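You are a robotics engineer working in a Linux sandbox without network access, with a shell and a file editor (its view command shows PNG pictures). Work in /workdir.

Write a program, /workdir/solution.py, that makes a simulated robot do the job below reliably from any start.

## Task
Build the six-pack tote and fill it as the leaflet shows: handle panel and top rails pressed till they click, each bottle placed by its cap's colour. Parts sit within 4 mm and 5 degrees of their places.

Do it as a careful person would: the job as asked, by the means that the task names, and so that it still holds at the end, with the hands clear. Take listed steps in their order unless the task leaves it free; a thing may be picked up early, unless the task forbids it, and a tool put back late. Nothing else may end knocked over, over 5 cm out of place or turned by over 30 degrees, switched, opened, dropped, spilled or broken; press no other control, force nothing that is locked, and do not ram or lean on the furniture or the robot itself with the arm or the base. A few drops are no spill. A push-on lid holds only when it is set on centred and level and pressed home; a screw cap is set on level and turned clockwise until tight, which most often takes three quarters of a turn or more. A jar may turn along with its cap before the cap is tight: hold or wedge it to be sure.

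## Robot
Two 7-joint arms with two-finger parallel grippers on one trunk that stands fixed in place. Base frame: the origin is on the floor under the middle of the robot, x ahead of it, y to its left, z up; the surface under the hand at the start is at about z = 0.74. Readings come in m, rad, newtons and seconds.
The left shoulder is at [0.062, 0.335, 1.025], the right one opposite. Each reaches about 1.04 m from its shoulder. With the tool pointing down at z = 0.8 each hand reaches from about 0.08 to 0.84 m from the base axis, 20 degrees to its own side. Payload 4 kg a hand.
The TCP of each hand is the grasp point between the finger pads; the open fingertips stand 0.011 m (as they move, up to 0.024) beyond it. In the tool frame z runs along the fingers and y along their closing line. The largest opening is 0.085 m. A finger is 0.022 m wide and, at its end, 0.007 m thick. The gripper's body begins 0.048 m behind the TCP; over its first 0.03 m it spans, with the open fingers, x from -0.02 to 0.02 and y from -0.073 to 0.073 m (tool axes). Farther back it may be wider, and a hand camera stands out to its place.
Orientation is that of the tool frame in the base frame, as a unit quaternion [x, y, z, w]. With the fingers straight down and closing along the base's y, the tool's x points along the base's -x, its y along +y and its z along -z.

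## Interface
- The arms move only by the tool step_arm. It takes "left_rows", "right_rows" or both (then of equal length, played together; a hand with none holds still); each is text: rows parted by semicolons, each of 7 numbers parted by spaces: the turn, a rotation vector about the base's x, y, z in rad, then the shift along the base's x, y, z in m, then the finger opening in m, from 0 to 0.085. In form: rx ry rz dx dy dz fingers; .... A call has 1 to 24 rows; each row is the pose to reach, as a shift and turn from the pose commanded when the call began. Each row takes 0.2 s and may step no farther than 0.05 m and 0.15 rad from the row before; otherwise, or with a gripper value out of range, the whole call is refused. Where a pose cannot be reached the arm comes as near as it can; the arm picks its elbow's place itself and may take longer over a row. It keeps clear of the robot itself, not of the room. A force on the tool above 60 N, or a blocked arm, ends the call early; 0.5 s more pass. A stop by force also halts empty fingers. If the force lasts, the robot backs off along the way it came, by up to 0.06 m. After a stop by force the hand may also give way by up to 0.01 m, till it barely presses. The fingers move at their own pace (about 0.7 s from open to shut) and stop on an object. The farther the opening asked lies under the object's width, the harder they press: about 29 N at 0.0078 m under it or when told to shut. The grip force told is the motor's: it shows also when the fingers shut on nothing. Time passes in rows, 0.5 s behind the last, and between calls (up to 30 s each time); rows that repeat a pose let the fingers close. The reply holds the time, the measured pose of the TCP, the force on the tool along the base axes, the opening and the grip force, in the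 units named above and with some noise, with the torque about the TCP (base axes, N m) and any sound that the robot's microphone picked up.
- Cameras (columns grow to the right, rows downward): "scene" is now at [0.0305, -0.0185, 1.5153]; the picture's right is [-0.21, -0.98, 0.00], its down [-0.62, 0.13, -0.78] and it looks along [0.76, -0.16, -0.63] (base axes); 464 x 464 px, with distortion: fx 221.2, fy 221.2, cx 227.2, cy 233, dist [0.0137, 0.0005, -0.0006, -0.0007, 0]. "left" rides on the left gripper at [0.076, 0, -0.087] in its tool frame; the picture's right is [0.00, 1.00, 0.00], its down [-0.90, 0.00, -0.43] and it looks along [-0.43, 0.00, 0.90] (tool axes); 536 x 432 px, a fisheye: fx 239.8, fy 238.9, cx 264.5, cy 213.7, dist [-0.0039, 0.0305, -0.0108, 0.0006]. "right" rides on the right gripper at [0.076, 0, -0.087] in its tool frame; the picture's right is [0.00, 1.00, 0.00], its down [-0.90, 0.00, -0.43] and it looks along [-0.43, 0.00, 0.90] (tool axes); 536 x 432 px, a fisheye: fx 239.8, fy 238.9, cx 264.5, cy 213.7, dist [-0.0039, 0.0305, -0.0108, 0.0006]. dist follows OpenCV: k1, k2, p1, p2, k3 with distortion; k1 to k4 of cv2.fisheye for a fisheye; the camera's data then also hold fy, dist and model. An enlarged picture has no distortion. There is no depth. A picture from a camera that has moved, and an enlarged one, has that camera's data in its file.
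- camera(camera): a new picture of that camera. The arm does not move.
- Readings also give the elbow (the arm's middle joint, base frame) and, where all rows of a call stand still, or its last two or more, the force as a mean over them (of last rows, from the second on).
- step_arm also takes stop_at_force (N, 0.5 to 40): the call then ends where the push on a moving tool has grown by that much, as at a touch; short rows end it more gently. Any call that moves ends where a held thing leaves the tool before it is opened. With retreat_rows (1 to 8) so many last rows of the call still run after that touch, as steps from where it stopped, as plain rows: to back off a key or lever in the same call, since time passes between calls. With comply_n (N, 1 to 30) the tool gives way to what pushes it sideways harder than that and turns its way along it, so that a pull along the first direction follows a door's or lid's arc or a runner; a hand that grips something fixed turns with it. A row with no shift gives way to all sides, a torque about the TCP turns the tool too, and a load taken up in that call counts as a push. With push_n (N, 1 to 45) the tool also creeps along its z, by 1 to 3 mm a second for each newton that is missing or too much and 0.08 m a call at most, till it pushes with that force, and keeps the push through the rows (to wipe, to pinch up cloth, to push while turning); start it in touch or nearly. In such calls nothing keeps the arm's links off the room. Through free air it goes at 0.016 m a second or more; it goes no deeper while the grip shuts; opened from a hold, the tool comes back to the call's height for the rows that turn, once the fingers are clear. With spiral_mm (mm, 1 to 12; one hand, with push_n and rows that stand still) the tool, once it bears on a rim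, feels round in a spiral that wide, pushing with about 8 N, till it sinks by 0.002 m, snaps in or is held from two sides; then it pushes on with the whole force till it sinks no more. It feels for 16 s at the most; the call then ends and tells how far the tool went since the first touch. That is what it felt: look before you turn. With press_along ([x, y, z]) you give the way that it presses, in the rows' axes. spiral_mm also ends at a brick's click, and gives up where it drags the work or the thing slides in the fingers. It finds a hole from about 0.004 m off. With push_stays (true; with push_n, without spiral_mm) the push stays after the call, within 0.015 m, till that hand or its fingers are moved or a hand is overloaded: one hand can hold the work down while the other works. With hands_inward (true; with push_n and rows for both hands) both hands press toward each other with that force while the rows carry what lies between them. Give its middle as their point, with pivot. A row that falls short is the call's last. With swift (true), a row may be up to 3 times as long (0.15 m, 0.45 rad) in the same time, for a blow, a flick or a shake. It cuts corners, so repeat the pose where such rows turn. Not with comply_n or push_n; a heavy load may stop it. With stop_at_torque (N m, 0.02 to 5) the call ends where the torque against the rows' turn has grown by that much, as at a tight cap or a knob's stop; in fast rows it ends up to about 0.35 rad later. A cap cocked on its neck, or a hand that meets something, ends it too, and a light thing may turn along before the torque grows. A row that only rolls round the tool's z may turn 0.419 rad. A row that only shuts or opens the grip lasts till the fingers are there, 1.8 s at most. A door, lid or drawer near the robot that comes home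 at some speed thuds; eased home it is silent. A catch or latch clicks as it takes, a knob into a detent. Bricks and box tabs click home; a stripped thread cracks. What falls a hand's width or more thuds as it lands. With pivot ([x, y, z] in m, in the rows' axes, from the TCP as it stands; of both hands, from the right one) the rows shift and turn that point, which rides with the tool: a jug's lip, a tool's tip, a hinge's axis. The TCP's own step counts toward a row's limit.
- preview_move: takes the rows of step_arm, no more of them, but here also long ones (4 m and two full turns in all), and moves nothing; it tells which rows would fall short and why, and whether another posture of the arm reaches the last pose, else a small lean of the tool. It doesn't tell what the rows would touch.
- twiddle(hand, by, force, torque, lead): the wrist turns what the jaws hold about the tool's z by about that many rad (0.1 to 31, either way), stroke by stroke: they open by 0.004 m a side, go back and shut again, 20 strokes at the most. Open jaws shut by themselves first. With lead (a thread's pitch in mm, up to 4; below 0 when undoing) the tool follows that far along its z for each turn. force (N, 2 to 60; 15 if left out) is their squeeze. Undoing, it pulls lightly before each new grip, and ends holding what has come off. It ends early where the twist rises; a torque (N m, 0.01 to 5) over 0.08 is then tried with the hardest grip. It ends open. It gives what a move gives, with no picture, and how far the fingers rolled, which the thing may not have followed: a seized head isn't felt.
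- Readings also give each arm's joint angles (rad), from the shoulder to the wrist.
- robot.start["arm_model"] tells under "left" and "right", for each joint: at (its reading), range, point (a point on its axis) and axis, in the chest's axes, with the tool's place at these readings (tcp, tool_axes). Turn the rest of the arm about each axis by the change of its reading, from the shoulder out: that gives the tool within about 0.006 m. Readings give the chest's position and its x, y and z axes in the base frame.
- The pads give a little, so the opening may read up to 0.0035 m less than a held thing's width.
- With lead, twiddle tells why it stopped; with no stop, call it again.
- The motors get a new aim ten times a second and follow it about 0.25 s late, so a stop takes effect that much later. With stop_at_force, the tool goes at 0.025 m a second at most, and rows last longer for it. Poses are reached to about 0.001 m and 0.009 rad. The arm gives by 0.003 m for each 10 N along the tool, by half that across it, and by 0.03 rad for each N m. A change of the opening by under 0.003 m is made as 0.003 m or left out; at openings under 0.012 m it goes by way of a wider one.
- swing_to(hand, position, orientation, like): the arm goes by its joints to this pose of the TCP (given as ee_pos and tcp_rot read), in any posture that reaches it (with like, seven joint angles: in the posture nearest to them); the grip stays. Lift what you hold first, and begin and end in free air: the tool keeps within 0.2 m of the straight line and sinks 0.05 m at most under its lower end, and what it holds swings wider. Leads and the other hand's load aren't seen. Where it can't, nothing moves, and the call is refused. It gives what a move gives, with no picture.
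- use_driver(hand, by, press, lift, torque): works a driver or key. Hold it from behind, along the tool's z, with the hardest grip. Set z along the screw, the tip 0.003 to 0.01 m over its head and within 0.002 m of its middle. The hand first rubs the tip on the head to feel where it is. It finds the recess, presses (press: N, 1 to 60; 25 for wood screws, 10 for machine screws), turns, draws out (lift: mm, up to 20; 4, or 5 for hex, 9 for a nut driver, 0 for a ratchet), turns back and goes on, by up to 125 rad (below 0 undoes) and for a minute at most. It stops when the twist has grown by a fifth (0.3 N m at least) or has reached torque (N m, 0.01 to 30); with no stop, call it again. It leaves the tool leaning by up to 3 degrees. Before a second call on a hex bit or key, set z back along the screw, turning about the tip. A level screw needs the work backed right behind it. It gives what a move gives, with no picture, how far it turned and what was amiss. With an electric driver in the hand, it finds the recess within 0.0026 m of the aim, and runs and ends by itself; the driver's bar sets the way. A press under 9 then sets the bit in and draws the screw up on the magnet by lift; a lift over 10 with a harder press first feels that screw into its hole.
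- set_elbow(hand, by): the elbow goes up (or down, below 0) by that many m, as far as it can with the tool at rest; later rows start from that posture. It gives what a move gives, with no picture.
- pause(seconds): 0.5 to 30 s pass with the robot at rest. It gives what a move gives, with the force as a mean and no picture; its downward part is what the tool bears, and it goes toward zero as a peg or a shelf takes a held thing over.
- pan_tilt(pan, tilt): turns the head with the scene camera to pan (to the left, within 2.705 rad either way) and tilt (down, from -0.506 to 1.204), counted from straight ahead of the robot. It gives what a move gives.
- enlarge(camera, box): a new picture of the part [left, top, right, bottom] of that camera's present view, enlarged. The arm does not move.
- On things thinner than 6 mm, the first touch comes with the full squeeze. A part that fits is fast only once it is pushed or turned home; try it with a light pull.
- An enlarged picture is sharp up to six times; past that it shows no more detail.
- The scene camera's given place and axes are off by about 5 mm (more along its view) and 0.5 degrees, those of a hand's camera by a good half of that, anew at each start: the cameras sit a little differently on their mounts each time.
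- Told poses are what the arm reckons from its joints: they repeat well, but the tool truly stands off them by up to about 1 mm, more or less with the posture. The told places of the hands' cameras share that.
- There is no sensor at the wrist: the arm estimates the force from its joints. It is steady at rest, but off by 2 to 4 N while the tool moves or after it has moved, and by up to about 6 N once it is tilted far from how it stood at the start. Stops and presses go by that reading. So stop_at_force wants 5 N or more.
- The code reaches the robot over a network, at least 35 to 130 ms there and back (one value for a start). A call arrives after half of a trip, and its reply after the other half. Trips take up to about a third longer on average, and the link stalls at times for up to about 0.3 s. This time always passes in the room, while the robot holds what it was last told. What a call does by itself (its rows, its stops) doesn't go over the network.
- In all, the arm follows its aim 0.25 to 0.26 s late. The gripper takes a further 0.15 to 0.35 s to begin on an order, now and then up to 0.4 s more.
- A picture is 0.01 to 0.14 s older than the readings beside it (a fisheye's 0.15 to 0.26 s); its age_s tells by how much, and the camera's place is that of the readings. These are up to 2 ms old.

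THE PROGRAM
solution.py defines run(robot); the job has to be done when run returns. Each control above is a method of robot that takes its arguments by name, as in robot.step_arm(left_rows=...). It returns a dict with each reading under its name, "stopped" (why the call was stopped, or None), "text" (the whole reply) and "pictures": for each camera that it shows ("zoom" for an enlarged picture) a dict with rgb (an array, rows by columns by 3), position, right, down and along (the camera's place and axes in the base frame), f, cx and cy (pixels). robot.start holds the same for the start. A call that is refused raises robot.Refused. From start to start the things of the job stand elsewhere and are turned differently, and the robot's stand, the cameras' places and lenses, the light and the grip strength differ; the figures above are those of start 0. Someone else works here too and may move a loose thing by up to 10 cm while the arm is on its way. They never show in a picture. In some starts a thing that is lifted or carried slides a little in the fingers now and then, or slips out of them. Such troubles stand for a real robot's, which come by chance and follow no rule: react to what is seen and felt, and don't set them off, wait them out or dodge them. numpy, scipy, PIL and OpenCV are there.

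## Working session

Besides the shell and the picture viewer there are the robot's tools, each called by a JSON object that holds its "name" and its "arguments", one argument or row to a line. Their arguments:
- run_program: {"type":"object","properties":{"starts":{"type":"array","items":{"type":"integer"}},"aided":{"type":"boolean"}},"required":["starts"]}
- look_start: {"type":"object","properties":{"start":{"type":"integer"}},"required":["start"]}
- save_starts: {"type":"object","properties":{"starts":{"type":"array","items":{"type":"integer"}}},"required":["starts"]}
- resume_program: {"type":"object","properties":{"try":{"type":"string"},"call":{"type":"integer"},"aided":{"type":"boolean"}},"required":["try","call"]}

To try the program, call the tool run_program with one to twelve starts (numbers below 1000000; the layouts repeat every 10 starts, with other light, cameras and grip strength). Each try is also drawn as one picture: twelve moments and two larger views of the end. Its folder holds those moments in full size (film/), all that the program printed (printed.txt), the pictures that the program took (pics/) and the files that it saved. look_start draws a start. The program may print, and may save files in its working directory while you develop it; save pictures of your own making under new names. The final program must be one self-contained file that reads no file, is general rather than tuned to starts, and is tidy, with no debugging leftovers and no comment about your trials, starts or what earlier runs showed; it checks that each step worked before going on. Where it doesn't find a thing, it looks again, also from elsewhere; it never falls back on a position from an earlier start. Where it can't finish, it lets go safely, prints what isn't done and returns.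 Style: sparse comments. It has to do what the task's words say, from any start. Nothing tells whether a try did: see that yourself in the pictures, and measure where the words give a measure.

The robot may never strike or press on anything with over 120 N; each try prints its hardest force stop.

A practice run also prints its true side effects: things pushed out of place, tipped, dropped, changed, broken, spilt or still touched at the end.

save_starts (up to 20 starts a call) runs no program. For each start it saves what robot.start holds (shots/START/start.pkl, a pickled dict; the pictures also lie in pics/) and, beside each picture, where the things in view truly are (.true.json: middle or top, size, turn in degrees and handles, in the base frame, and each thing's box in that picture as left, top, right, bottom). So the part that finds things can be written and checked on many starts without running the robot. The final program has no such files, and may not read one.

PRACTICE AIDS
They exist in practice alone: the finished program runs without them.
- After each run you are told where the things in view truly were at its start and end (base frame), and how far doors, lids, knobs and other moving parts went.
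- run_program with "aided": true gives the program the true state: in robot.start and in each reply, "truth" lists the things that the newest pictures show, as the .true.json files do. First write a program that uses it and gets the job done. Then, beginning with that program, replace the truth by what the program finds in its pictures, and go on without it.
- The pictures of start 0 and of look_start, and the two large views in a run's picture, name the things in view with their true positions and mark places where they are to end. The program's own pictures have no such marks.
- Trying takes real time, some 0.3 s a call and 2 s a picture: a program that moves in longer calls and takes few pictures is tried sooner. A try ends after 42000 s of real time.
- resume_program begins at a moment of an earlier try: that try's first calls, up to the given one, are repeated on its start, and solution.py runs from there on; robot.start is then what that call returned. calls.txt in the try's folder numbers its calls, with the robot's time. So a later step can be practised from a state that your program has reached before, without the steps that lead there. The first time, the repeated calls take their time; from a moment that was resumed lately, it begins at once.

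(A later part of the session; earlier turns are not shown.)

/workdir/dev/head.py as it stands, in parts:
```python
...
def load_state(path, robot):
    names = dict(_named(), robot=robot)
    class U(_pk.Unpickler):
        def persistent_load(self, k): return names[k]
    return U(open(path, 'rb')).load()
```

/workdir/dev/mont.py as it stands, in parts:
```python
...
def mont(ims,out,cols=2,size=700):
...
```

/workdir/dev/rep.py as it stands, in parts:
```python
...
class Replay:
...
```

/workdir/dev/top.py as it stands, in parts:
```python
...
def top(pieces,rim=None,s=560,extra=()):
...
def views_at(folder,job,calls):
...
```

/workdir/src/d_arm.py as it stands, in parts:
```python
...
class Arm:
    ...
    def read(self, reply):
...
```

```bash
cd /workdir; cat src/h_job.py dev/head.py dev/m1.py
```

```text
# ---------------------------------------------------------------- the job

IN_HAND = spread(4, 0.5, 4, 0.4, 3, 0.4)
IN_TOTE = spread(0.6, 0.5, 0.3, 0.4, 0.2, 0.3)
GROOVED = (HANDLE_PANEL, PLAIN, NAMED)
CLICKING = (HANDLE_PANEL, TOP_RAIL)
WOODWORK = ([(END_PANEL, flat(0, END_AT * MM, 0, 180)), (END_PANEL, flat(0, -END_AT * MM, 0))]
            + [(CROSS_DIVIDER, flat(0, side * DIVIDER_AT * MM, 0)) for side in (-1, 1)] + [(HANDLE_PANEL, flat(0, 0, 0, 90))]
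            + [(kind, flat(side * SLAT_AT * MM, 0, level * SLAT_HEIGHT * MM, 90))
               for level, kind in enumerate((PLAIN, NAMED, PLAIN)) for side in (1, -1)])
RAILS = [(TOP_RAIL, flat(0, side * (END_AT + 3) * MM, WALL * MM)) for side in (-1, 1)]
CELLS = [flat(x * MM, y * MM, 0) for x in (36, -36) for y in (70, 0, -70)]


def likes(kind, T):
    """The poses in which a part looks the same as at T."""
    yaws = range(0, 360, 15) if kind in BOTTLES.values() else [0] if kind is END_PANEL else [0, 180]
    return [(T @ flat(0, 0, 0, yaw), 0) for yaw in yaws]


def pushed_side(A, B):
    """The side, as a heading in its own frame, from which two fingers push a thing from A to B; None if they cannot."""
    step = (A - B)[:2, 3]
    against = math.atan2(step[1], step[0]) / DEG
    side = 90 * round((against - yaw_of(A)) / 90) % 360
    steady = np.linalg.norm(step) > 0.08 * abs(wrap(yaw_of(A) - yaw_of(B))) * DEG
    return side if steady and all(abs(wrap(against - yaw_of(T) - side)) < 22 for T in (A, B)) else None


def behind(shape, side):
    """Tool poses, in a flat thing's frame, with the open fingertips just over the table at one of its sides."""
    out, found = turn("z", side)[:, 0], []
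    for lean, roll in product((0, 10, 20, 30, *range(35, 57, 3)), (0, 180)):
        corner = out * ((shape.hull @ out).max() + (np.ptp(shape.hull[:, 2]) - 3 * MM) * np.tan(lean * DEG) + 5 * MM)
        corner[2] = shape.hull[:, 2].min() + 3 * MM
        found.append((pose(corner, pointing(side, lean)) @ pose((0.011, 0, -0.011), turn("z", roll)), lean / 100))
    return found


def tilted(T, point, degrees, axis="y"):
    """T turned about one of its own points."""
    return T @ pose(point, turn(axis, degrees)) @ pose(-np.asarray(point))


class Job(Bench):
    def loose(self, kind):
        return [t for t in self.things if t.kind is kind and t.seat is None]

    def standing(self, thing):
        return Stage([(thing.T, 0)], self.around(thing), [thing.kind.wide, thing.kind.thickness], 0.03, (0, OUTWARD))

    def seated(self, kind, T, obstacles):
        return Stage(likes(kind, T), obstacles, [kind.loose, kind.thickness], kind.entry + 0.02)

    def choose(self, holds, first, last):
        return choose(self.arms.values(), holds, first, last)

    # ------------------------------------------------------------ making room

    def clearance(self, pieces):
        """A function that tells how far points on the table are from these pieces and from its edge."""
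        def cells(points):
            return np.clip((np.asarray(points)[..., :2] - (0.2, -1.2)) / 0.003, 0, (399, 799)).round().astype(np.int32)

        free = np.zeros((800, 400), np.uint8)
        cv2.fillConvexPoly(free, cells(self.rim), 1)
        for shape, T in pieces:
            cv2.fillConvexPoly(free, cv2.convexHull(cells(apply(T, shape.hull))), 0)
        distance = cv2.distanceTransform(free, cv2.DIST_L2, 5) * 0.003
        return lambda points: distance[cells(points)[..., 1], cells(points)[..., 0]]

    def work_place(self):
        """A pose for the floor at which the arms reach all of the tote."""
        clear = self.clearance(pieces_of(t for t in self.things if t not in self.family(self.floor) and t.kind is not TOP_RAIL))
        left, right = self.arms["left"], self.arms["right"]

        def mark(T):
            way = min(clear(apply(between(self.floor.T, T, s), FLOOR.wires)).min() for s in (0.25, 0.5, 0.75))
            reach = min(left.slack(T @ pose((0, END_AT * MM, 0.125), pointing(0, 0))),
                        right.slack(T @ pose((SLAT_AT * MM, 0, 0.16), pointing(90, 7))))
            return (3 * min(way, 0.008) + 3 * min(clear(apply(T, FLOOR.wires)).min(), 0.028) + 2 * min(reach, 0.035)
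                    - 0.1 * apart(T, self.floor.T)[0] * MM)

        places = [flat(*place, self.floor.T[2, 3], yaw_of(self.floor.T)) for place in grid(self.floor.T[:3, 3], 0.24, 0.008)
                  if 0.55 < place[0] < 0.72 and abs(place[1] + 0.15) < 0.2]
        return max([self.floor.T] + [T for T in places if pushed_side(self.floor.T, T) is not None], key=mark)

    def push_plan(self, thing, goals):
        """The best push to one of these goals, from the side that suits the first of them."""
        side = pushed_side(thing.T, goals[0][0])
        goals = [(T, cost) for T, cost in goals if pushed_side(thing.T, T) == side]
        return self.choose(behind(thing.pieces[0][0], side), Stage([(thing.T, 0)], self.around(), [WIDE], 0.04),
                           Stage(goals, self.around(*self.family(thing)), [WIDE], 0.04))

    def push(self, thing, plan):
        """Slides a flat thing over the table with two fingers behind it."""
        arm = plan.arm
        self.approach(thing, plan, WIDE)
        T = thing.T @ plan.grasp
        arm.move(shifted(T, 0.025 * UP))
        stopped = arm.move(T, speed=0.004, stop_at_force=6) or arm.move(
            plan.goal @ pose(-5 * MM * unit(plan.grasp[:3, 3] * (1, 1, 0))) @ plan.grasp, speed=0.005, stop_at_force=25)
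        arm.move(shifted(arm.aim, 0.045 * UP), speed=0.015)
        put(self.family(thing), thing.T if stopped else plan.goal)
        self.find(thing)
        note("pushed", thing.name, plan.goal, thing.T)

    def stow(self, rail, floor, keep_free):
        """Brings a rail to a free place from which it can later be put on the tote at this floor pose."""
        others = [t for t in self.things if t not in (rail, *self.family(self.floor))]
        clear, line = self.clearance(pieces_of(others) + keep_free), np.outer(np.linspace(-0.08, 0.08, 9), (1, 0, 0))
        later = (self.around(rail, self.floor, *(t for t in others if t.base)) + [(FLOOR, floor)]
                 + [(kind.pieces, floor @ seat) for kind, seat in WOODWORK])
        last = self.seated(TOP_RAIL, floor @ RAILS[0][1], later)

        def onward(spots):
            return self.choose(grasps(TOP_RAIL), Stage(spots, later, [TOP_RAIL.wide], 0.03), last)

        def lift(spots):
            here, table = self.standing(rail), Stage(spots[:40], self.around(rail), [TOP_RAIL.loose], 0.03)
            for _ in range(8 if self.choose(grasps(TOP_RAIL), here, table) else 0):
                then = onward(spots[:200])
                if not then:
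                    break
                table.poses = likes(TOP_RAIL, then.start)
                plan = self.choose(grasps(TOP_RAIL), here, table)
                if plan:
                    return plan
                spots = [spot for spot in spots if apart(spot[0], then.start)[0] > 30 or apart(spot[0], then.start)[1] > 10]

        def draw_in(spots):
            goals = [(T, 8 * min(np.linalg.norm(apply(T, line[2:-2]) - arm.shoulder, axis=1).min() for arm in self.arms.values()))
                     for T, _ in spots if pushed_side(rail.T, T) in (90, 270) and apart(T, rail.T)[0] > 30
                     and all(clear(apply(between(rail.T, T, s), line)).min() > 0.02 for s in (0.25, 0.5, 0.75))]
            return goals and self.push_plan(rail, sorted(goals, key=lambda goal: goal[1])[:150])

        for _ in range(5):
            plan = clear(apply(rail.T, line)).min() > 0.022 and onward([(rail.T, 0)])
            if plan and plan.cost < 1.5:
                return
            places, spots = grid(rail.T[:3, 3], 0.4, 0.016), []
            for angle in range(-90, 90, 10):
                R = flat(0, 0, self.height, yaw_of(rail.T) + angle)
                rooms = clear(places[:, None] + apply(R, line)[:, :2]).min(1)
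                spots += [(shifted(R, (*place, 0)), 2 * np.linalg.norm(place - rail.T[:2, 3]) + 20 * max(0.045 - room, 0) + abs(angle) / 200)
                          for place, room in zip(places, rooms) if room > 0.025 and place[0] < 0.88]
            spots.sort(key=lambda spot: spot[1])
            carry = lift([(T, cost) for T, cost in spots if apart(T, rail.T)[0] > 40])
            slide = (not carry or carry.cost > 2) and draw_in(spots)
            if slide:
                self.push(rail, slide)
            elif carry:
                self.take(rail, carry)
                self.put_down(carry.arm, carry.goal)
            else:
                break
        if not plan:
            raise Trouble("a top rail does not come within reach")

    def make_room(self):
        """Draws the floor and the rails to where the arms can work on them."""
        for _ in range(4):
            goal = self.work_place()
            note("work place", goal)
            if apart(goal, self.floor.T)[0] < 13:
                break
            swept = [(FLOOR, between(self.floor.T, goal, s)) for s in np.linspace(0, 1, 5)]
            for rail in self.loose(TOP_RAIL):
                if gap(rail.placed(), swept) < 0.012:
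                    self.stow(rail, goal, swept)
            plan = self.push_plan(self.floor, [(goal, 0)])
            if not plan:
                raise Trouble("the floor is out of reach")
            self.push(self.floor, plan)
        else:
            raise Trouble("the floor does not slide")
        for rail in self.loose(TOP_RAIL):
            self.stow(rail, self.floor.T, self.floor.placed())

    # ------------------------------------------------------------ taking and putting

    def approach(self, thing, plan, opening):
        """Brings the hand over a thing and measures it from there."""
        arm, before = plan.arm, thing.T
        arm.grip(opening)
        self.travel(arm, shifted(thing.T @ plan.grasp, 0.045 * UP))
        family = self.family(thing)
        views = [self.eyes.look(arm.name), self.eyes.look("scene", together(family).corners())]
        found = self.measure(family, views)
        alone = self.measure([thing], views, IN_RACK, (3, 1.2)) if thing.base else found
        note("approach", thing.name, found, alone, offset(before, thing.T) / spread(1, 1, 1, 1, 1, 1))
        if min(found, alone) < 0.5:
            self.find(thing)
            raise Trouble(f"the {thing.name} was not where it had been")

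    def take(self, thing, plan):
        arm, kind = plan.arm, thing.kind
        self.approach(thing, plan, kind.wide)
        T = thing.T @ plan.grasp
        arm.move(shifted(T, 0.04 * UP))
        if arm.move(T, speed=0.005, stop_at_force=8):
            arm.move(shifted(T, 0.045 * UP))
            raise Trouble(f"the fingers met something on the way to the {thing.name}")
        width = arm.grip(0)
        note("took", width / MM, arm.squeeze, offset(T, arm.T) / spread(1, 1, 1, 1, 1, 1))
        if abs(width - kind.thickness) > (6 if thing.round else 3) * MM:
            arm.grip(kind.wide)
            arm.move(shifted(T, 0.045 * UP))
            raise Trouble(f"the fingers did not close on the {thing.name}")
        arm.load, arm.hold = thing, inv(arm.T) @ thing.T
        across = arm.hold[1, :3] @ plan.grasp[:3, 3] + arm.hold[1, 3]
        arm.hold = pose((0, -across, 0)) @ arm.hold
        thing.origin, thing.base = (thing.T, thing.base), None
        arm.move(shifted(arm.aim, (kind.entry + 0.02 if thing.origin[1] is self.floor else 0.03) * UP), speed=0.008)

    def release(self, arm):
        thing, arm.load = arm.load, None
        arm.grip(thing.kind.loose)
        arm.move(shifted(arm.aim, 0.045 * UP), speed=0.01)

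    def put_down(self, arm, T):
        thing = arm.load
        self.travel(arm, shifted(T, 0.025 * UP) @ inv(arm.hold), 0.025)
        arm.carry(shifted(T, -1 * MM * UP), speed=0.003, stop_at_force=6)
        self.release(arm)
        thing.T = flat(*thing.T[:2, 3], T[2, 3], yaw_of(thing.T))
        if self.measure([thing], [self.eyes.look(arm.name)]) < 0.5:
            self.find(thing)

    # ------------------------------------------------------------ fitting parts

    def place_of(self, kind, seat):
        """The pose of a seat, going by the end panels where they hold the part."""
        T = self.floor.T @ seat
        ends = {t.seat[1, 3] > 0: t.T @ inv(t.seat) for t in self.things if t.kind is END_PANEL and t.seat is not None}
        if kind is TOP_RAIL:
            return ends[seat[1, 3] > 0] @ seat
        if kind in GROOVED:
            a, b = (apply(ends[side > 0], (seat[0, 3], side * END_AT * MM, WALL * MM)) for side in (-1, 1))
            along = (b - a) * np.sign(seat[1, 0])
            return flat(*(a + b)[:2] / 2, T[2, 3], np.arctan2(along[1], along[0]) / DEG)
        return T

    def watch(self, holder, goal):
        """Brings the other hand's camera to where it best sees the held part meet the tote."""
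        arm, held = self.other(holder), holder.load
        marks = self.marks(held, goal)
        holder_eye = self.eyes.place(holder.name)[:3, 3]
        things = pieces_of(self.things) + holder.pieces()
        seen = [~hidden(holder_eye, points, things, -0.7 * MM) for points in marks]
        standing = self.around() + holder.pieces() + holder.pieces(goal @ inv(holder.hold))
        options = []
        for target, heading, lean, distance in product([p.mean(0) for p in marks[::2]], range(0, 360, 20), (20, 35, 50, 65, 78), (0.1, 0.16)):
            T = pose(target, pointing(heading, lean)) @ pose((-0.03, 0, -distance))
            if arm.slack(T) > 0.02 and not arm.swivel(T):
                camera = T @ self.eyes.riding[arm.name]
                mark = 0
                for points, known in zip(marks, seen):
                    sight = unit(points - camera[:3, 3])
                    fresh = np.linalg.norm(np.cross(sight, unit(points - holder_eye)), axis=1)
                    shown = ~hidden(camera[:3, 3], points, things + hand_at(T, arm.width)[:1], -0.7 * MM) & (sight @ camera[:3, 2] > 0.7)
                    mark += np.sqrt(np.sum(shown * np.where(known, fresh, 1.3) / np.linalg.norm(points - camera[:3, 3], axis=1)))
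                options.append((mark - abs(arm.twist(T)) / 40, T))
        tries = 0
        for mark, T in sorted(options, key=lambda option: -option[0]):
            if gap(arm.pieces(T), standing, 0.035) > 0.03 and tries < 3:
                tries += 1
                if route(arm, T, self.around() + holder.pieces()):
                    note("watch", mark, T)
                    return self.travel(arm, T)

    def marks(self, held, goal):
        """Points of the held part, and of the tote, round each end of the edge that goes in first."""
        own, tote = (np.vstack([apply(T, shape.wires) for shape, T in pieces])
                     for pieces in (held.placed(), pieces_of(self.family(self.floor))))
        half, marks = held.pieces[0][0].hull[:, 0].max(), []
        for side in (-1, 1):
            spot = apply(goal, (side * half, 0, held.kind.entry))
            for points in (own, tote):
                marks.append(points[np.argsort(np.linalg.norm(points - spot, axis=1))[:40:2]])
        return marks

    def sight(self, thing, goal, reach, holder=None):
        """Measures the tote and a part over or in it, in the same pictures."""
        tote = [t for t in self.family(self.floor) if t is not thing]
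        marks = np.vstack(self.marks(thing, goal))
        views = [self.eyes.look("scene", np.vstack([thing.corners(), together(tote).corners()]))]
        for name, arm in self.arms.items():
            if apart(arm.aim, arm.rest)[0] > 50:
                eye = self.eyes.place(name)[:3, 3]
                shown = marks[~hidden(eye, marks, pieces_of(self.things) + hand_at(arm.T, arm.width)[:1], -0.7 * MM)]
                views.append(self.eyes.look(name, shown if reach < 5 and len(shown) > 8 else None, 0.02))
        grip = pose(inv(holder.hold)[:3, 3]) if holder else np.eye(4)
        doubt = spread(3, 3, 3, 2, 2, 0.001) if thing.round else IN_HAND if holder else spread(1.5, 1.5, 2, 1, 1, 1)
        body = Body([(shape, inv(grip) @ T) for shape, T in thing.pieces], thing.T @ grip, doubt)
        whole = together(tote, ON_TABLE * 0.5)
        fit(views, [whole, body], self.around(thing, *tote), (reach, 2, 1.2), CAMERA_DOUBT)
        note("sight", whole.support, whole.seen, body.support, body.seen, offset(self.floor.T, whole.T) / spread(1, 1, 1, 1, 1, 1),
             offset(thing.T @ grip, body.T) / spread(1, 1, 1, 1, 1, 1))
        if min(whole.support, body.support) < 0.4:
            return False
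        put(tote, whole.T)
        ends = [t for t in tote if t.kind is END_PANEL]
        if holder and thing.kind in GROOVED + (TOP_RAIL,):
            bodies = [Body(END, self.floor.T @ t.seat, IN_TOTE) for t in ends]
            fit(views, bodies + [body], self.around(thing, *ends), (2, 1.2))
            for end, fitted in zip(ends, bodies):
                end.T = fitted.T
        thing.T = body.T @ inv(grip)
        if holder:
            holder.hold = inv(holder.T) @ thing.T
        return True

    def arrive(self, arm, T):
        """Brings the load down to a pose, again and again till it is there exactly."""
        foot = arm.load.pieces[0][0].hull
        foot = foot[foot[:, 2] < foot[:, 2].min() + MM]
        for _ in range(4):
            arm.carry(shifted(T, 7 * MM * UP), T, T, speed=0.004)
            miss = np.abs(apply(T, foot) - apply(arm.load.T, foot))[:, :2].max()
            if miss < 0.35 * MM:
                break

    def off_seat(self, thing, T):
        """How far the corners of a part are off their places: sideways, and the highest."""
        misses = apply(thing.T, thing.pieces[0][0].hull) - apply(T, thing.pieces[0][0].hull)
        return np.linalg.norm(misses[:, :2], axis=1).max(), misses[:, 2].max()

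    def thread(self, arm, seat, shake):
        """Sets a slat or the handle panel into the grooves, one end after the other; tells whether both are in."""
        thing = arm.load
        side = np.sign(apply(inv(thing.T), self.eyes.place(arm.name)[:3, 3])[0] - inv(arm.hold)[0, 3])
        corner = np.array([side * 107.5 * MM, 0, 0])

        def at(height, inward, tilt):
            return tilted(self.place_of(thing.kind, seat) @ pose((-side * inward * MM, 0, (WALL + height) * MM)), corner, side * tilt)

        self.arrive(arm, at(3, 1.5, 2.6))
        if not self.sight(thing, self.place_of(thing.kind, seat), 2, arm):
            return False
        self.arrive(arm, at(2, 1.5, 2.6))
        sway = np.array([0, 1, 0, -1] * 3) * shake
        stopped = arm.carry(*[at(0.5 - 0.4 * i, 1.5, 2.6) @ pose((0, s, 0)) for i, s in enumerate(sway)], at(-4.5, 1.5, 2.6),
                            stop_at_force=8)
        stopped = stopped or arm.carry(at(-4.5, -1.3, 2.6), at(-4.5, -1.3, 1.5), *[
            tilted(at(-4.5, -1.3, 1.3 - 0.11 * i), corner, s / 0.215 / DEG, "z") for i, s in enumerate(sway)], at(-5, -1, 0),
            speed=0.003, stop_at_force=10)
        note("thread", stopped, offset(at(0, 0, 0), thing.T) / spread(1, 1, 1, 1, 1, 1))
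        return (self.sight(thing, self.place_of(thing.kind, seat), 8, arm)
                and self.off_seat(thing, self.place_of(thing.kind, seat))[1] < (WALL - 2) * MM)

    def insert(self, arm, seat):
        thing, kind = arm.load, arm.load.kind
        for attempt in range(5):
            goal = self.place_of(kind, seat)
            if attempt:
                arm.move(shifted(arm.aim, (goal[2, 3] + kind.entry + 0.012 - thing.T[2, 3]) * UP), speed=0.008)
            else:
                aside = 0.012 * thing.round * np.sign(seat[0, 3]) * self.floor.T[:3, 0]
                self.travel(arm, shifted(goal, aside + (kind.entry + 0.02) * UP) @ inv(arm.hold), 0.03)
                self.watch(arm, goal)
            if not self.sight(thing, goal, 12, arm):
                self.find(self.floor)
                raise Trouble(f"the {kind.name} is not seen over the tote")
            if kind in GROOVED:
                if not self.thread(arm, seat, min(attempt, 2) * 0.7 * MM):
                    continue
            else:
                self.arrive(arm, shifted(self.place_of(kind, seat), (kind.entry + 4 * MM) * UP))
                if not self.sight(thing, goal, 2, arm):
                    continue
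                self.arrive(arm, shifted(self.place_of(kind, seat), (kind.entry + 3 * MM) * UP))
            goal = self.place_of(kind, seat)
            force = arm.force
            stopped = arm.carry(shifted(goal, -1 * MM * UP), speed=0.004, stop_at_force=10)
            note("down", stopped, offset(goal, thing.T) / spread(1, 1, 1, 1, 1, 1), arm.force - force)
            if self.sight(thing, goal, 8, arm):
                sideways, high = self.off_seat(thing, self.place_of(kind, seat))
                note("seat", sideways / MM, high / MM)
                if sideways < 3 * MM and high < (7 if kind in CLICKING else 3.2) * MM:
                    return
        arm.move(shifted(arm.aim, (goal[2, 3] + kind.entry + 0.02 - thing.T[2, 3]) * UP), speed=0.008)
        raise Trouble(f"the {kind.name} does not go in")

    def press(self, thing):
        """Presses a part home with the closed fingertips till it clicks."""
        self.review()
        for along in (0, 0.03, -0.03):
            holds = [(pose((along, 0, thing.kind.top), pointing(heading, lean)) @ pose((0.011 * (lean > 0), 0, -0.024)), lean / 20)
                     for heading, lean in product(range(0, 360, 90), (0, 8, 16, 24))]
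            stage = Stage([(thing.T, 0)], self.around(thing), [0], 0.03)
            plan = self.choose(holds, stage, stage)
            if not plan:
                continue
            arm = plan.arm
            self.park(self.other(arm))
            arm.grip(0)
            self.travel(arm, shifted(thing.T @ plan.grasp, 0.03 * UP))
            self.check(thing)
            touch = thing.T @ plan.grasp
            arm.move(shifted(touch, 0.012 * UP), speed=0.005)
            force = arm.force
            arm.move(shifted(touch, -0.008 * UP), speed=0.002, stop_at_force=6)
            for _ in range(14):
                stopped = arm.move(shifted(arm.aim, -4 * MM * UP), speed=0.002)
                if self.clicks() or stopped or (arm.force - force)[2] > 50 or (touch - arm.T)[2, 3] > 0.012:
                    break
            note("pressed", (arm.T - touch)[:3, 3] / MM, arm.force - force, self.clicks())
            arm.move(shifted(touch, 0.04 * UP), speed=0.01)
            if self.clicks():
                return self.check(thing)
        raise Trouble(f"the {thing.name} does not click")

    def clicks(self):
        return sum("snap" in sound or "click" in sound for arm in self.arms.values() for sound in arm.heard)

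    def check(self, thing):
        """Makes sure that a part sits in its seat."""
        if not self.sight(thing, self.floor.T @ thing.seat, 5):
            thing.T = self.floor.T @ thing.seat
            self.find(self.floor)
            raise Trouble(f"the {thing.name} is not seen in its place")
        sideways, high = self.off_seat(thing, self.floor.T @ thing.seat)
        note("CHECK", thing.name, offset(self.floor.T @ thing.seat, thing.T) / spread(1, 1, 1, 1, 1, 1))
        if sideways > 4.5 * MM or high > (7 if thing.kind in CLICKING and not self.clicks() else 3.5) * MM:
            thing.seat = None
            raise Trouble(f"the {thing.name} does not sit in its place")
        thing.T = self.floor.T @ thing.seat

    def fetch(self, kind, seat):
        """Picks up a part of this kind in a grip that suits its seat; tells the arm and which way round it is to go."""
        self.review()
        last = self.seated(kind, self.floor.T @ seat, self.around(*(t for t in self.loose(kind) if t.base is self.floor)))
        things = [t for t in self.loose(kind) if t.base is self.floor] or self.loose(kind)
        plans = [(self.choose(grasps(kind), self.standing(thing), last), thing) for thing in things]
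        plans = [pair for pair in plans if pair[0]]
        if not plans:
            self.make_room()
            raise Trouble(f"no {kind.name} can be brought to its place")
        plan, thing = min(plans, key=lambda pair: pair[0].cost)
        note("PLAN", kind.name, plan.arm.name, plan.cost, plan.start @ plan.grasp, plan.goal @ plan.grasp)
        thing.bound = min((T for T, _ in likes(kind, seat)), key=lambda T: apart(self.floor.T @ T, plan.goal)[1])
        self.take(thing, plan)
        return plan.arm

    def sitting(self, seat):
        return next((t for t in self.things if t.seat is not None and apart(t.seat, seat)[0] < 1), None)

    def fit_part(self, kind, seat):
        """Takes a part to its seat, going on from wherever an earlier attempt ended."""
        if not self.sitting(seat):
            arm = next((arm for arm in self.arms.values() if arm.load), None) or self.fetch(kind, seat)
            thing = arm.load
            for each in self.arms.values():
                each.heard = []
            self.insert(arm, thing.bound)
            self.release(arm)
            thing.base, thing.seat = self.floor, thing.bound
        thing = self.sitting(seat)
        self.check(thing)
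        if kind in CLICKING and not self.clicks():
            self.press(thing)

    def persist(self, step, *details):
        """Tries a step again for as long as that makes sense."""
        for attempt in range(7):
            try:
                return step(*details)
            except (Trouble, self.robot.Refused) as trouble:
                note("AGAIN", trouble)
                if attempt == 6 or isinstance(trouble, Dropped):
                    raise
# ---- dev only
import pickle as _pk, time as _time, traceback as _tb
np.set_printoptions(precision=2, suppress=True, linewidth=220)
class Recorder:
    def __init__(self, robot):
        self._r, self.start, self.Refused, self.log, self.t = robot, robot.start, robot.Refused, [], 0
    def __getattr__(self, name):
        def call(**kw):
            r = getattr(self._r, name)(**kw)
            self.t = r.get('t', self.t)
            slim = dict(r); slim['pictures'] = {k: {a: b for a, b in p.items() if a != 'rgb'} for k, p in (r.get('pictures') or {}).items()}
            self.log.append((name, kw, slim))
            if r.get('stopped'): note('STOP', r['stopped'][8:75])
            extra = [l for l in r['text'].splitlines() if name not in ('camera', 'enlarge') and not l.startswith(('t:', 'left_', 'right_', 'chest', 'head pan', 'stopped', 'left joints allow', 'right joints allow'))]
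            extra = [l for l in extra if name != 'set_elbow']
            if extra: note('TEXT', ' / '.join(extra)[:300])
            return r
        return call
    def save(self):
        _pk.dump(dict(start=self.start, log=self.log), open('log.pkl', 'wb'))
_rec, _out = [None], [None]
def _fmt(x):
    if isinstance(x, np.ndarray) and x.shape == (4, 4):
        return '[%.1f %.1f %.1f|%.2f %.2f %.2f]' % (*(x[:3, 3] / MM), *Rotation.from_matrix(x[:3, :3]).as_euler('xyz', degrees=True))
    if isinstance(x, str) and x.startswith('stopped in'): return 'stopped'
    if isinstance(x, (float, np.floating)): return '%.2f' % x
    return str(x)
def note(*a):
    r = _rec[0]
    print('%4d %4.0f' % ((len(r.log), r.t) if r else (0, 0)), *map(_fmt, a), file=_out[0], flush=True)
def run(robot):
    rec = _rec[0] = Recorder(robot); _out[0] = open('notes.txt', 'w')
    try: main(rec)
    except Exception as e:
        note(_tb.format_exc() if not isinstance(e, Trouble) else 'TROUBLE ' + str(e)); print(repr(e)[:100])
    finally: rec.save(); _out[0].close()
def _named():
    out = {}
    for k, v in globals().items():
        if isinstance(v, (Shape, Kind, type)) or k in ('LEAFLET', 'LEAFLET_FOOT'): out[k] = v
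    for c in CAPS:
        out['B' + c] = BOTTLES[c]; out['P' + c] = bottle_pieces(c)
    return out
def save_state(job, tag):
    ids = {id(v): k for k, v in _named().items() if not isinstance(v, type) or v.__module__ == Job.__module__}; ids[id(job.robot)] = 'robot'
    class P(_pk.Pickler):
        def persistent_id(self, o): return ids.get(id(o))
    for v in job.eyes.lens.values(): v.image = None; v.picture = {k: x for k, x in v.picture.items() if k != 'rgb'}
    P(open('state_%s.pkl' % tag, 'wb')).dump(job); note('STATE', tag)
def load_state(path, robot):
    names = dict(_named(), robot=robot)
    class U(_pk.Unpickler):
        def persistent_load(self, k): return names[k]
    return U(open(path, 'rb')).load()
RESUME, LAST = None, 99
def main(robot):
    if RESUME:
        jobs = [load_state('/workdir/runs/%s.pkl' % r, robot) for r in RESUME]
        def off(j):
            if 'left_ee_pos' in robot.start: return sum(np.abs(j.arms[h].T[:3, 3] - robot.start[h + '_ee_pos']).sum() for h in HANDS)
            return min(np.linalg.norm(j.eyes.place(h)[:3, 3] - p['position']) for h in j.eyes.lens for p in robot.start['pictures'].values())
        job = min(jobs, key=off); note('resumed', [off(j) for j in jobs])
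    else:
        job = Job(robot); job.persist(job.survey); job.colours = job.read_leaflet(); job.done = -1; save_state(job, 's')
    if job.done < 0:
        job.persist(job.make_room); job.done = 0; save_state(job, 0)
    steps = WOODWORK + RAILS + [(BOTTLES[job.colours[i]], CELLS[i]) for i in (1, 0, 2, 4, 3, 5)]
    for kind, seat in steps[job.done:LAST]:
        job.persist(job.fit_part, kind, seat); job.done += 1; save_state(job, job.done)
    for a in job.arms.values(): job.park(a)
    note('DONE'); job.eyes.look('scene', together(job.family(job.floor)).corners(), 0.03)
```

```bash
cd /workdir; cat dev/n.sh dev/f.py dev/top.py dev/rep.py dev/off.py dev/mont.py dev/q.py; ls runs | tail -40
```

```text
#!/bin/sh
# n.sh run start [from-pattern] [exclude]
sed -n "/${3:-STATE s}/,\$p" /workdir/runs/$1_start$2/notes.txt | grep -v "${4:-zzzz}" | cut -c1-170
import pickle,sys,numpy as np
np.set_printoptions(precision=1,suppress=True,linewidth=200)
d=pickle.load(open(sys.argv[1]+'/log.pkl','rb'))
for i,(n,kw,r) in enumerate(d['log']):
    if int(sys.argv[2])<=i+1<=int(sys.argv[3]) and n=='step_arm':
        h='left' if 'left_rows' in kw else 'right'
        rows=kw[h+'_rows'].split(';')
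        print(i+1,h[0],len(rows),(np.array(rows[-1].split(),float)[3:6]*1000),'p',np.array(r[h+'_ee_pos'])*1000,'F',np.array(r[h+'_ft_force']),'w %.1f'%(r[h+'_gripper_width']*1000),{k:v for k,v in kw.items() if 'rows' not in k},(r['stopped'] or '')[:20])
exec(open('/workdir/dev/rep.py').read())
COL={'wood':(120,180,220),'green':(60,140,40),'rack':(40,70,110),'paper':(230,230,230),'red':(40,40,220),'yellow':(0,220,240),'blue':(220,90,30),'glass':(20,40,60),'None':(150,150,150)}
def top(pieces,rim=None,s=560,extra=()):
    im=np.full((int(.85*s),int(1.5*s),3),255,np.uint8)
    P=lambda p:np.round(np.c_[(0.62-np.asarray(p)[:,1])*s,(1.2-np.asarray(p)[:,0])*s]).astype(np.int32)
    if rim is not None: cv2.fillConvexPoly(im,P(rim),(200,190,170))
    for x in np.arange(.4,1.21,.1): cv2.line(im,(0,int((1.2-x)*s)),(im.shape[1],int((1.2-x)*s)),(220,220,220)); cv2.putText(im,'%.1f'%x,(0,int((1.2-x)*s)),0,.4,0)
    for y in np.arange(-.8,.61,.1): cv2.line(im,(int((.62-y)*s),0),(int((.62-y)*s),im.shape[0]),(220,220,220)); cv2.putText(im,'%.1f'%y,(int((.62-y)*s),im.shape[0]-3),0,.35,0)
    L=[(apply(T,c),sh.colour) for sh,T in pieces for c in sh.corners]
    for c,col in sorted(L,key=lambda l:l[0][:,2].max()):
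        h=cv2.convexHull(P(c)); cv2.fillConvexPoly(im,h,COL.get(str(col),(150,150,150))); cv2.polylines(im,[h],True,(0,0,0),1)
    return im
class Stub:
    def __init__(self,start): self.start=start
def world(folder,cls=None):
    w=pickle.load(open(folder+'/world.pkl','rb')); st=pickle.load(open(folder+'/log.pkl','rb'))['start']
    b=(cls or Bench)(Stub(st)); b.rim,b.height=w['rim'],w['height']
    b.table=Shape().solid([(*c/MM,z) for c in b.rim for z in (-40,0)])
    kinds={k.name:k for k in [END_PANEL,CROSS_DIVIDER,HANDLE_PANEL,PLAIN,NAMED,TOP_RAIL,*BOTTLES.values()]}
    shapes={'floor':FLOOR,'leaflet':LEAFLET,'panel rack':PANEL_RACK,'slat rack':SLAT_RACK}
    b.things=[part(kinds[n],T) if n in kinds else Thing(n,shapes[n],T) for n,T,_ in w['things']]
    for t,(_,_,i) in zip(b.things,w['things']): t.base=None if i is None else b.things[i]
    b.floor,b.leaflet=b.things[:2]
    g=grid(np.array([.8,0]),.96,.012); g=np.c_[g,np.full(len(g),b.height)]; b.top=g[b.on_table(g,.01)]
    for a in b.arms.values(): a.T=a.aim=a.rest; a.elbow=a.posture(a.T)[1]
    return b
def views_at(folder,job,calls):
    r=Replay(folder); out=[]
    for c in calls:
        n,kw,rep=r.all[c-1]
        if not rep['pictures']: continue
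        for i in range(c-1,-1,-1):
            if 'left_ee_pos' in r.all[i][2]:
                for a in job.arms.values(): l,a.load=a.load,None; a.read(r.all[i][2]); a.load=l
                break
        cam=kw['camera']
        bl=[p for name,a in job.arms.items() for p in a.pieces() if name!=cam or p[0] is not CAMERA]
        out.append(View(r.pic(c-1),cam,job.eyes.mount[cam],job.eyes.white[cam],bl))
    return out
def crop(v,pts,m=14,size=600,marks=()):
    p=v.project(pts); c=p.mean(0); h=np.ptp(p,axis=0).max()/2+m; s=size/2/h
    M=np.array([[s,0,size/2-s*c[0]],[0,s,size/2-s*c[1]]])
    im=cv2.warpAffine(np.clip(v.picture['rgb'][...,::-1]*1.3/v.white.mean(),0,255).astype(np.uint8),M,(size,size),flags=cv2.INTER_CUBIC)
    for q in marks:
        u=v.project(q)@M[:,:2].T+M[:,2]
        for x in u: cv2.circle(im,tuple(np.round(x).astype(int)),2,(0,255,0),-1)
    return im
# replay harness: exec(open('dev/rep.py').read()); robot=Replay('runs/..'); then call job code
exec(open('/workdir/dev/off.py').read())
exec(open('/workdir/dev/head.py').read())
import os
class Done(BaseException): pass
class Replay:
    class Refused(Exception): pass
    def __init__(self,folder,upto=1e9):
        d=pickle.load(open(folder+'/log.pkl','rb')); self.start,self.all=d['start'],d['log']; self.log=[]; self.t=0; self.upto=upto
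        self.files=[f for f in sorted(glob.glob(folder+'/pics/*.png'),key=lambda f:int(os.path.basename(f).split('_')[0])) if not os.path.basename(f).startswith('000')]
        k=max(len(self.files)-sum(len(r['pictures']) for _,_,r in self.all),0); self.file_of={}
        for i,(n,kw,r) in enumerate(self.all):
            for c in r['pictures']:
                self.file_of[i,c]=self.files[k] if k<len(self.files) else None; k+=1
        _rec[0]=self
    def pic(self,i):
        c,p=list(self.all[i][2]['pictures'].items())[0]; return dict(p,rgb=cv2.imread(self.file_of[i,c])[...,::-1].copy())
    def __getattr__(self,name):
        def call(**kw):
            i=len(self.log)
            if i>=min(len(self.all),self.upto): raise Done()
            n,k,r=self.all[i]
            if n!=name: print('DIVERGED at',i,n,name); raise Done()
            self.log.append(n); self.t=r.get('t',self.t); r=dict(r); r['pictures']={c:self.pic(i) for c in r['pictures']}
            return r
        return call
FITS=[]
_fit=fit
def fit(views,bodies,others=(),*a,**k):
    pre=[b.T.copy() for b in bodies]; vpre=[v.T.copy() for v in views]; r=_fit(views,bodies,others,*a,**k)
    FITS.append(dict(call=len(_rec[0].log),views=views,bodies=[Body(b.pieces,b.T,b.doubt) for b in bodies],pre=pre,vpre=vpre,others=list(others),a=a,k=k,support=[(round(float(b.support),2),b.seen) for b in bodies])); del FITS[:-14]
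    return r
def drawfit(f,s=2):
    return [draw(v,f['bodies'],f['others'],s,1/v.white.mean()) for v in f['views']]
import pickle,glob,time
for f in sorted(glob.glob('/workdir/src/[a-y]_*.py')): exec(compile(open(f).read(),f,'exec'))
exec(open('/workdir/dev/mont.py').read().split("if __name__")[0])
np.set_printoptions(precision=3,suppress=True,linewidth=200)
def L(n): return pickle.load(open(n+'.pkl','rb'))
def tool(d,h): return pose(d['state'][h+'_ee_pos'],Rotation.from_quat(d['state'][h+'_tcp_rot']).as_matrix())
def V(n,mount=np.zeros(6)):
    d=L(n); bl=[(gripper_shape(int(1000*d["state"][h+"_gripper_width"])),tool(d,h)) for h in HANDS]
    v=View(d['pic'],d['cam'],mount,blockers=bl); v.d=d; return v
def draw(view,bodies,others=(),s=2,gain=1.2):
    im=cv2.resize(np.clip(view.picture['rgb'][...,::-1]*gain,0,255).astype(np.uint8),None,fx=s,fy=s,interpolation=cv2.INTER_CUBIC)
    obs=[p for b in bodies for p in b.placed()]+list(others)
    for b in bodies:
        e=Edges(b,view,obs,1.5,7)
        if not e.count: continue
        ok=((np.abs(e.steps)<1.5*np.hypot(.6,.3*e.scale)[:,None])*e.strength).max(1)>.25
        for p,o in zip(e.pixels,ok): cv2.circle(im,tuple(np.round(((p+.5)*s-.5)*8).astype(int)),10,(0,255,0) if o else (0,0,255),-1,cv2.LINE_AA,3)
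    return im
def residuals(views,body,others=(),minn=3):
    """per model edge: mean outward residual in mm"""
    for shape,T in body.placed():
        E=np.array(shape.edges); out={}
        for v in views:
            e=Edges(body,v,body.placed()+list(others),1.5,4)
            if not e.count: continue
            P=apply(inv(T),e.points)
            w=e.strength*np.exp(-.5*(e.steps/(1.0*e.scale[:,None]))**2); k=w.argmax(1); r=e.steps[np.arange(e.count),k]/e.scale; ok=w.max(1)>.25
            for i,(a,b,n1,n2) in enumerate(E):
                t=np.clip((P-a)@(b-a)/np.sum((b-a)**2),0,1); on=(np.linalg.norm(a+t[:,None]*(b-a)-P,axis=1)<1e-5)&ok
                if on.sum()>=minn: out.setdefault(i,[]).append('%+.2f(%d)'%(np.median(r[on]),on.sum()))
        for i in sorted(out): print(np.round(E[i,0]/MM,1),np.round(E[i,1]/MM,1),' '.join(out[i]))
def show(T): return '[%.1f %.1f %.1f] rpy %s'%(*(T[:3,3]/MM),np.round(Rotation.from_matrix(T[:3,:3]).as_euler('xyz',degrees=True),2))
import sys,pickle,cv2,numpy as np
def mont(ims,out,cols=2,size=700):
    t=[]
    for im in ims:
        s=size/max(im.shape[:2]); im=cv2.resize(im,None,fx=s,fy=s,interpolation=cv2.INTER_CUBIC if s>1 else cv2.INTER_AREA)
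        t.append(im)
    H=max(i.shape[0] for i in t); W=max(i.shape[1] for i in t)
    t=[cv2.copyMakeBorder(i,0,H-i.shape[0],0,W-i.shape[1],cv2.BORDER_CONSTANT) for i in t]
    while len(t)%cols: t.append(t[0]*0)
    cv2.imwrite(out,np.vstack([np.hstack(t[i:i+cols]) for i in range(0,len(t),cols)]))
def load(n):
    if n.endswith('.png') or n.endswith('.jpg'): return cv2.imread(n)
    return np.ascontiguousarray(pickle.load(open(n+'.pkl','rb'))['pic']['rgb'][...,::-1])
if __name__=='__main__':
    mont([load(n) for n in sys.argv[4:]],sys.argv[1],int(sys.argv[2]),int(sys.argv[3]))
exec(open('/workdir/dev/rep.py').read())
import sys
r=Replay(sys.argv[1]); lo,hi=int(sys.argv[2]),int(sys.argv[3])
arms={h:Arm(r,h) for h in HANDS}
for i,(n,kw,rep) in enumerate(r.all):
    if lo<=i+1<=hi and n in('step_arm','swing_to','set_elbow'):
        h=kw.get('hand') or ('left' if 'left_rows' in kw else 'right'); a=arms[h]; a.read(rep)
        z=a.T[:3,2]; rows=kw.get(h+'_rows','').count(';')+1
        print(i+1,n[:5],h[0],rows,(a.T[:3,3]/MM).round().astype(int),'h%.0f l%.0f'%(np.arctan2(a.T[0,1],-a.T[1,1])/DEG,np.arccos(-z[2])/DEG),'q',a.q.round(2),'el',a.elbow.round(2),'nom',np.round(a.posture(a.T)[2][4:],1))
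007_start18
007_start19
008_start24
008_start27
009_start24
009_start27
010_start24
010_start27
011_start0
011_start1
011_start2
011_start3
011_start4
011_start5
011_start6
011_start7
011_start8
011_start9
012_start1
012_start3
013_start1
013_start3
014_start1
014_start7
015_start7
016_start1
016_start7
017_start1
017_start7
018_start1
019_start30
019_start31
019_start32
019_start33
019_start34
019_start35
019_start36
019_start37
019_start38
019_start39
```

```bash
cd /workdir; grep -n "down\|seat\|thread\|PLAN\|AGAIN\|TROUBLE\|STATE" runs/019_start39/notes.txt | tail -50; echo; grep -n "down\|seat\|thread\|PLAN\|AGAIN\|TROUBLE\|STATE" runs/019_start37/notes.txt | tail -60
```

```text
4:  51   84 STATE s
13:  94  175 STATE 0
15: 101  181 PLAN end panel left -0.02 [676.0 141.2 843.7|180.00 0.01 -2.76] [620.8 -33.3 841.7|-179.99 -0.04 179.22]
21: 131  234 down None [ 0.08 -0.04  0.04 -0.11 -0.04  0.26] [0.2 1.1 2.3]
23: 134  234 seat 0.85 0.09
26: 139  238 STATE 1
27: 143  252 PLAN end panel left 1.43 [593.4 182.8 853.3|-179.98 -40.00 -2.81] [534.2 -247.9 851.3|179.96 -39.95 -0.76]
33: 169  299 down None [ 0.4   0.17  0.08  0.08 -0.1  -0.04] [ 0.1 -0.3  2.4]
35: 172  299 seat 0.55 0.07
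38: 177  303 STATE 2
39: 181  315 PLAN divider left -0.07 [661.4 64.8 820.1|-180.00 -20.99 -2.76] [608.6 -176.3 818.0|179.93 -20.97 -0.62]
45: 208  357 down None [ 0.12 -0.13 -0.28 -0.04 -0.    0.05] [0.1 2.8 2.1]
47: 211  357 seat 0.34 -0.20
50: 216  362 STATE 3
51: 220  374 PLAN divider left -0.80 [663.3 102.8 819.1|-179.97 -6.97 -2.73] [609.6 -106.4 817.0|-179.95 -6.95 -0.63]
57: 249  418 down None [ 0.08  0.03  0.43 -0.24 -0.05 -0.18] [-0.5  0.1  5.5]
59: 252  418 seat 0.84 0.11
62: 257  423 STATE 4
63: 262  436 PLAN handle panel left -0.29 [679.1 216.3 954.6|-179.93 -39.96 -2.78] [619.0 -141.6 952.3|-179.98 -40.06 -90.62]
69: 291  492 thread None [ 2.01 -1.02 -5.41 -0.19 -0.36 -0.04]
71: 296  499 down None [ 0.64  1.34  0.34  0.33 -0.11  0.04] [-0.3  1.8  4.3]
73: 299  499 seat 1.67 0.63
84: 326  534 STATE 5
86: 331  540 PLAN plain slat right 1.14 [677.9 -329.5 782.7|179.87 0.11 4.23] [690.3 -142.2 793.7|179.98 0.05 89.32]
92: 360  594 thread None [-0.44  0.29 -2.98  0.27  0.02  0.24]
94: 365  602 down None [-1.08  0.31 -0.83  0.08  0.08  0.08] [-0.5 -0.1  0.4]
96: 368  602 seat 1.43 -1.01
99: 373  606 STATE 6
100: 378  619 PLAN plain slat right 1.12 [678.9 -363.2 782.7|179.84 0.13 4.23] [547.8 -140.8 793.6|179.96 -0.01 89.36]
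106: 405  670 thread None [-1.27  0.25 -3.94 -0.05 -0.62  0.07]
109: 410  678 down stopped [0.14 0.48 9.58 0.23 0.01 0.19] [ 0.6 -1.4 -2.7]
111: 413  678 seat 3.49 19.41
114: 430  707 thread None [-1.32  0.42 -3.34  0.13 -0.53  0.02]
117: 435  713 down stopped [ 0.05 -0.64 21.19  0.01 -0.5   0.51] [-3.   1.1 -4. ]
119: 438  713 seat 1.68 22.30
122: 456  745 thread None [-1.74  0.75 -4.96 -0.05 -0.07 -0.01]
125: 461  751 down stopped [-0.04  0.57 24.13  0.02 -0.55  0.54] [-1.8  1.4 -4.1]
128: 473  769 AGAIN the plain slat is not seen over the tote
131: 485  798 AGAIN the plain slat is not seen over the tote
134: 497  825 AGAIN the plain slat is not seen over the tote
137: 508  849 AGAIN the plain slat is not seen over the tote
140: 520  879 AGAIN the plain slat is not seen over the tote
143: 532  908 AGAIN the plain slat is not seen over the tote
146: 543  934 AGAIN the plain slat is not seen over the tote
147: 543  934 TROUBLE the plain slat is not seen over the tote

3:  53   97 STATE s
14: 107  215 STATE 0
15: 110  219 PLAN end panel left -0.01 [674.4 111.7 843.8|-179.90 0.04 -165.54] [625.0 -31.1 841.5|179.99 -0.02 -5.24]
21: 141  280 down None [-0.16  0.07  0.2   0.07  0.09  0.05] [-0.1 -0.1  2.5]
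23: 144  280 seat 0.24 0.45
26: 149  283 STATE 1
27: 156  300 PLAN end panel left 1.13 [582.6 127.7 853.2|179.88 -40.01 14.53] [522.4 -239.2 851.0|180.00 -40.04 -5.12]
33: 181  339 down None [-0.19  0.43  0.4   0.21 -0.09 -0.02] [-1.4  0.9  1.8]
35: 184  339 seat 0.68 -0.07
38: 189  344 STATE 2
39: 194  355 PLAN divider right -0.35 [702.5 40.4 819.8|179.92 -14.08 14.56] [621.9 -174.1 817.6|179.99 -14.05 -5.13]
42: 198  365 AGAIN the right arm did not arrive: None
43: 203  373 PLAN divider right -0.35 [702.5 40.4 819.8|179.92 -14.08 14.56] [621.9 -174.1 817.6|179.99 -14.05 -5.13]
49: 230  415 down None [ 0.85 -0.02  0.34 -0.09 -0.21 -0.22] [ 0.3 -1.6  1. ]
51: 233  415 seat 1.11 1.34
54: 238  419 STATE 3
55: 245  432 PLAN divider left -0.76 [674.1 71.7 819.1|179.90 -7.05 14.44] [608.3 -103.7 816.7|-179.97 -7.14 -5.23]
61: 271  473 down None [ 0.26 -0.1   0.34  0.04 -0.12  0.08] [ 0.5 -0.5  1.4]
63: 274  473 seat 0.34 -0.04
66: 279  477 STATE 4
67: 285  490 PLAN handle panel left -0.51 [654.3 185.1 960.7|179.89 -50.05 14.40] [614.7 -139.1 958.5|-179.73 -49.96 -95.37]
73: 316  550 thread None [-0.54  0.53 -5.1   0.19 -0.16  0.09]
75: 321  558 down None [ 1.63  0.91  1.2   0.28 -0.39 -0.14] [1.5 1.1 5.7]
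77: 324  558 seat 1.41 1.06
87: 346  591 STATE 5
88: 349  595 PLAN plain slat right 1.15 [733.7 -508.4 784.9|179.93 -6.99 -21.05] [686.5 -145.8 795.0|179.86 -7.04 84.81]
94: 374  640 thread None [ 0.86 -0.41 -4.47  0.2   0.49  0.14]
96: 379  646 down None [ 0.3  -0.5  -0.71 -0.02 -0.12  0.1 ] [ 1.   0.5 -0.4]
98: 382  646 seat 1.08 -0.37
101: 387  650 STATE 6
102: 393  662 PLAN plain slat right 1.18 [746.1 -476.3 785.4|179.93 -7.05 -21.01] [543.8 -132.6 794.6|179.85 -6.94 84.80]
108: 419  714 thread None [ 0.78 -0.53 -4.34 -0.36  0.26  0.23]
110: 424  721 down None [ 0.51 -0.57  1.8  -0.2  -0.28 -0.07] [-2.2 -0.1  7. ]
112: 427  721 seat 1.48 4.27
115: 444  749 thread None [ 0.74 -0.31 -5.65 -0.34  0.42  0.03]
117: 449  756 down None [-0.15 -0.48  2.85 -0.14 -0.35 -0.07] [-3.5 -1.4  8.3]
119: 452  756 seat 2.51 6.42
122: 465  776 thread None [ 0.8  -0.51 -4.98 -0.07  0.58  0.08]
125: 470  782 down stopped [-0.   -0.23 11.81 -0.46 -0.41 -0.17] [-2.6 -0.8  0.7]
127: 473  782 seat 5.66 26.74
130: 487  807 thread None [ 1.04 -0.66 -4.03 -0.14 -0.04  0.09]
133: 492  814 down stopped [ 0.24  0.16  9.13 -0.49  0.33  0.25] [-0.7  0.9 -1.8]
135: 495  814 seat 3.17 17.66
138: 510  839 thread None [ 0.54 -0.72 -4.17 -0.16 -0.04  0.15]
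141: 515  846 down stopped [ 0.55  0.2  20.15 -0.34 -0.58 -0.29] [-3.7 -0.9 -1.6]
143: 518  846 seat 2.29 22.44
144: 519  850 AGAIN the plain slat does not go in
147: 529  867 AGAIN the plain slat is not seen over the tote
150: 539  890 AGAIN the plain slat is not seen over the tote
154: 542  903 AGAIN the left arm did not arrive: out of reach
157: 552  922 AGAIN the plain slat is not seen over the tote
160: 563  949 AGAIN the plain slat is not seen over the tote
164: 566  962 AGAIN the left arm did not arrive: out of reach
165: 566  962 TROUBLE the left arm did not arrive: out of reach
```

```bash
cd /workdir; sed -n 100,126p runs/019_start39/notes.txt | cut -c1-200; cat > /tmp/a.py <<'E'
exec(open('/workdir/dev/top.py').read())
F='/workdir/runs/019_start39'
job=load_state(F+'/state_6.pkl', Replay(F))
vs=views_at(F,job,[411,412,413,436,437,438])
mont([v.picture['rgb'][...,::-1].copy() for v in vs],'/tmp/m.png',3,600)
E
python3 /tmp/a.py
```

```text
 378  619 PLAN plain slat right 1.12 [678.9 -363.2 782.7|179.84 0.13 4.23] [547.8 -140.8 793.6|179.96 -0.01 89.36]
 382  625 approach plain slat 0.93 1.00 [-0.33  0.89 -0.3   0.44  0.07 -0.03]
 385  630 took 6.00 34.20 [-0.54  0.45  0.31 -0.2   0.03  0.07]
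 389  641 watch 26.47 [444.8 -207.2 879.5|180.00 -78.00 0.00]
 395  652 sight 0.88 1134 0.95 241 [-0.3  -0.02 -0.03 -0.02  0.01 -0.08] [ 1.17  0.49  0.75  0.92  0.07 -0.01]
 400  657 sight 0.88 1267 0.97 266 [ 0.17 -0.17 -0.04 -0.    0.02  0.02] [-0.    0.03  0.17  0.49 -0.08 -0.07]
 405  670 thread None [-1.27  0.25 -3.94 -0.05 -0.62  0.07]
 408  670 sight 0.88 1151 0.94 236 [-0.18  0.23  0.06 -0.02  0.01 -0.04] [-0.18  0.04  0.02  0.24  0.08 -0.05]
 410  678 STOP in row 12 (right hand): the force on the tool changed by as much as
 410  678 down stopped [0.14 0.48 9.58 0.23 0.01 0.19] [ 0.6 -1.4 -2.7]
 413  678 sight 0.89 939 0.92 148 [ 0.04 -0.09 -0.07  0.01  0.    0.06] [ 0.    0.06  0.87  0.16  4.67 -0.1 ]
 413  678 seat 3.49 19.41
 417  682 sight 0.89 1105 0.96 248 [-1.64 -0.38 -0.08  0.01  0.03  0.09] [2.05 0.29 0.29 0.05 0.16 0.05]
 424  692 sight 0.87 1254 0.98 271 [-0.02 -0.29 -0.05 -0.    0.01 -0.06] [-0.12 -0.07 -0.17 -0.03  0.01 -0.08]
 430  707 thread None [-1.32  0.42 -3.34  0.13 -0.53  0.02]
 433  707 sight 0.86 1110 0.98 240 [-0.54  0.55  0.08 -0.01 -0.    0.1 ] [-0.14 -0.05 -0.41 -0.12 -0.06 -0.07]
 435  713 STOP in row 8 (right hand): the force on the tool changed by as much as 
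 435  713 down stopped [ 0.05 -0.64 21.19  0.01 -0.5   0.51] [-3.   1.1 -4. ]
 438  713 sight 0.86 865 0.43 153 [-1.53 -0.33  0.12 -0.03 -0.01  0.24] [ 0.   -0.19 -0.42  0.02 -0.34  0.15]
 438  713 seat 1.68 22.30
 442  717 sight 0.85 1160 0.47 250 [ 0.9  -0.23 -0.18  0.02  0.03 -0.17] [ 2.62  0.16 -0.79 -0.05  8.7  -0.28]
 450  730 sight 0.89 1130 0.98 251 [-0.55 -0.14 -0.08  0.01  0.02 -0.05] [ 0.95  0.17  1.81  0.13  1.87 -0.3 ]
 456  745 thread None [-1.74  0.75 -4.96 -0.05 -0.07 -0.01]
 459  745 sight 0.88 1019 0.98 220 [-0.66  0.72  0.1  -0.02  0.01 -0.12] [-0.37 -0.08 -0.57 -0.13 -0.02  0.02]
 461  751 STOP in row 8 (right hand): the force on the tool changed by as much as 
 461  751 down stopped [-0.04  0.57 24.13  0.02 -0.55  0.54] [-1.8  1.4 -4.1]
 464  751 sight 0.84 771 0.30 141 [ 0.13 -0.48  0.02  0.01  0.01  0.35] [-0.   -0.01 -2.3  -0.    0.32 -0.26]
```

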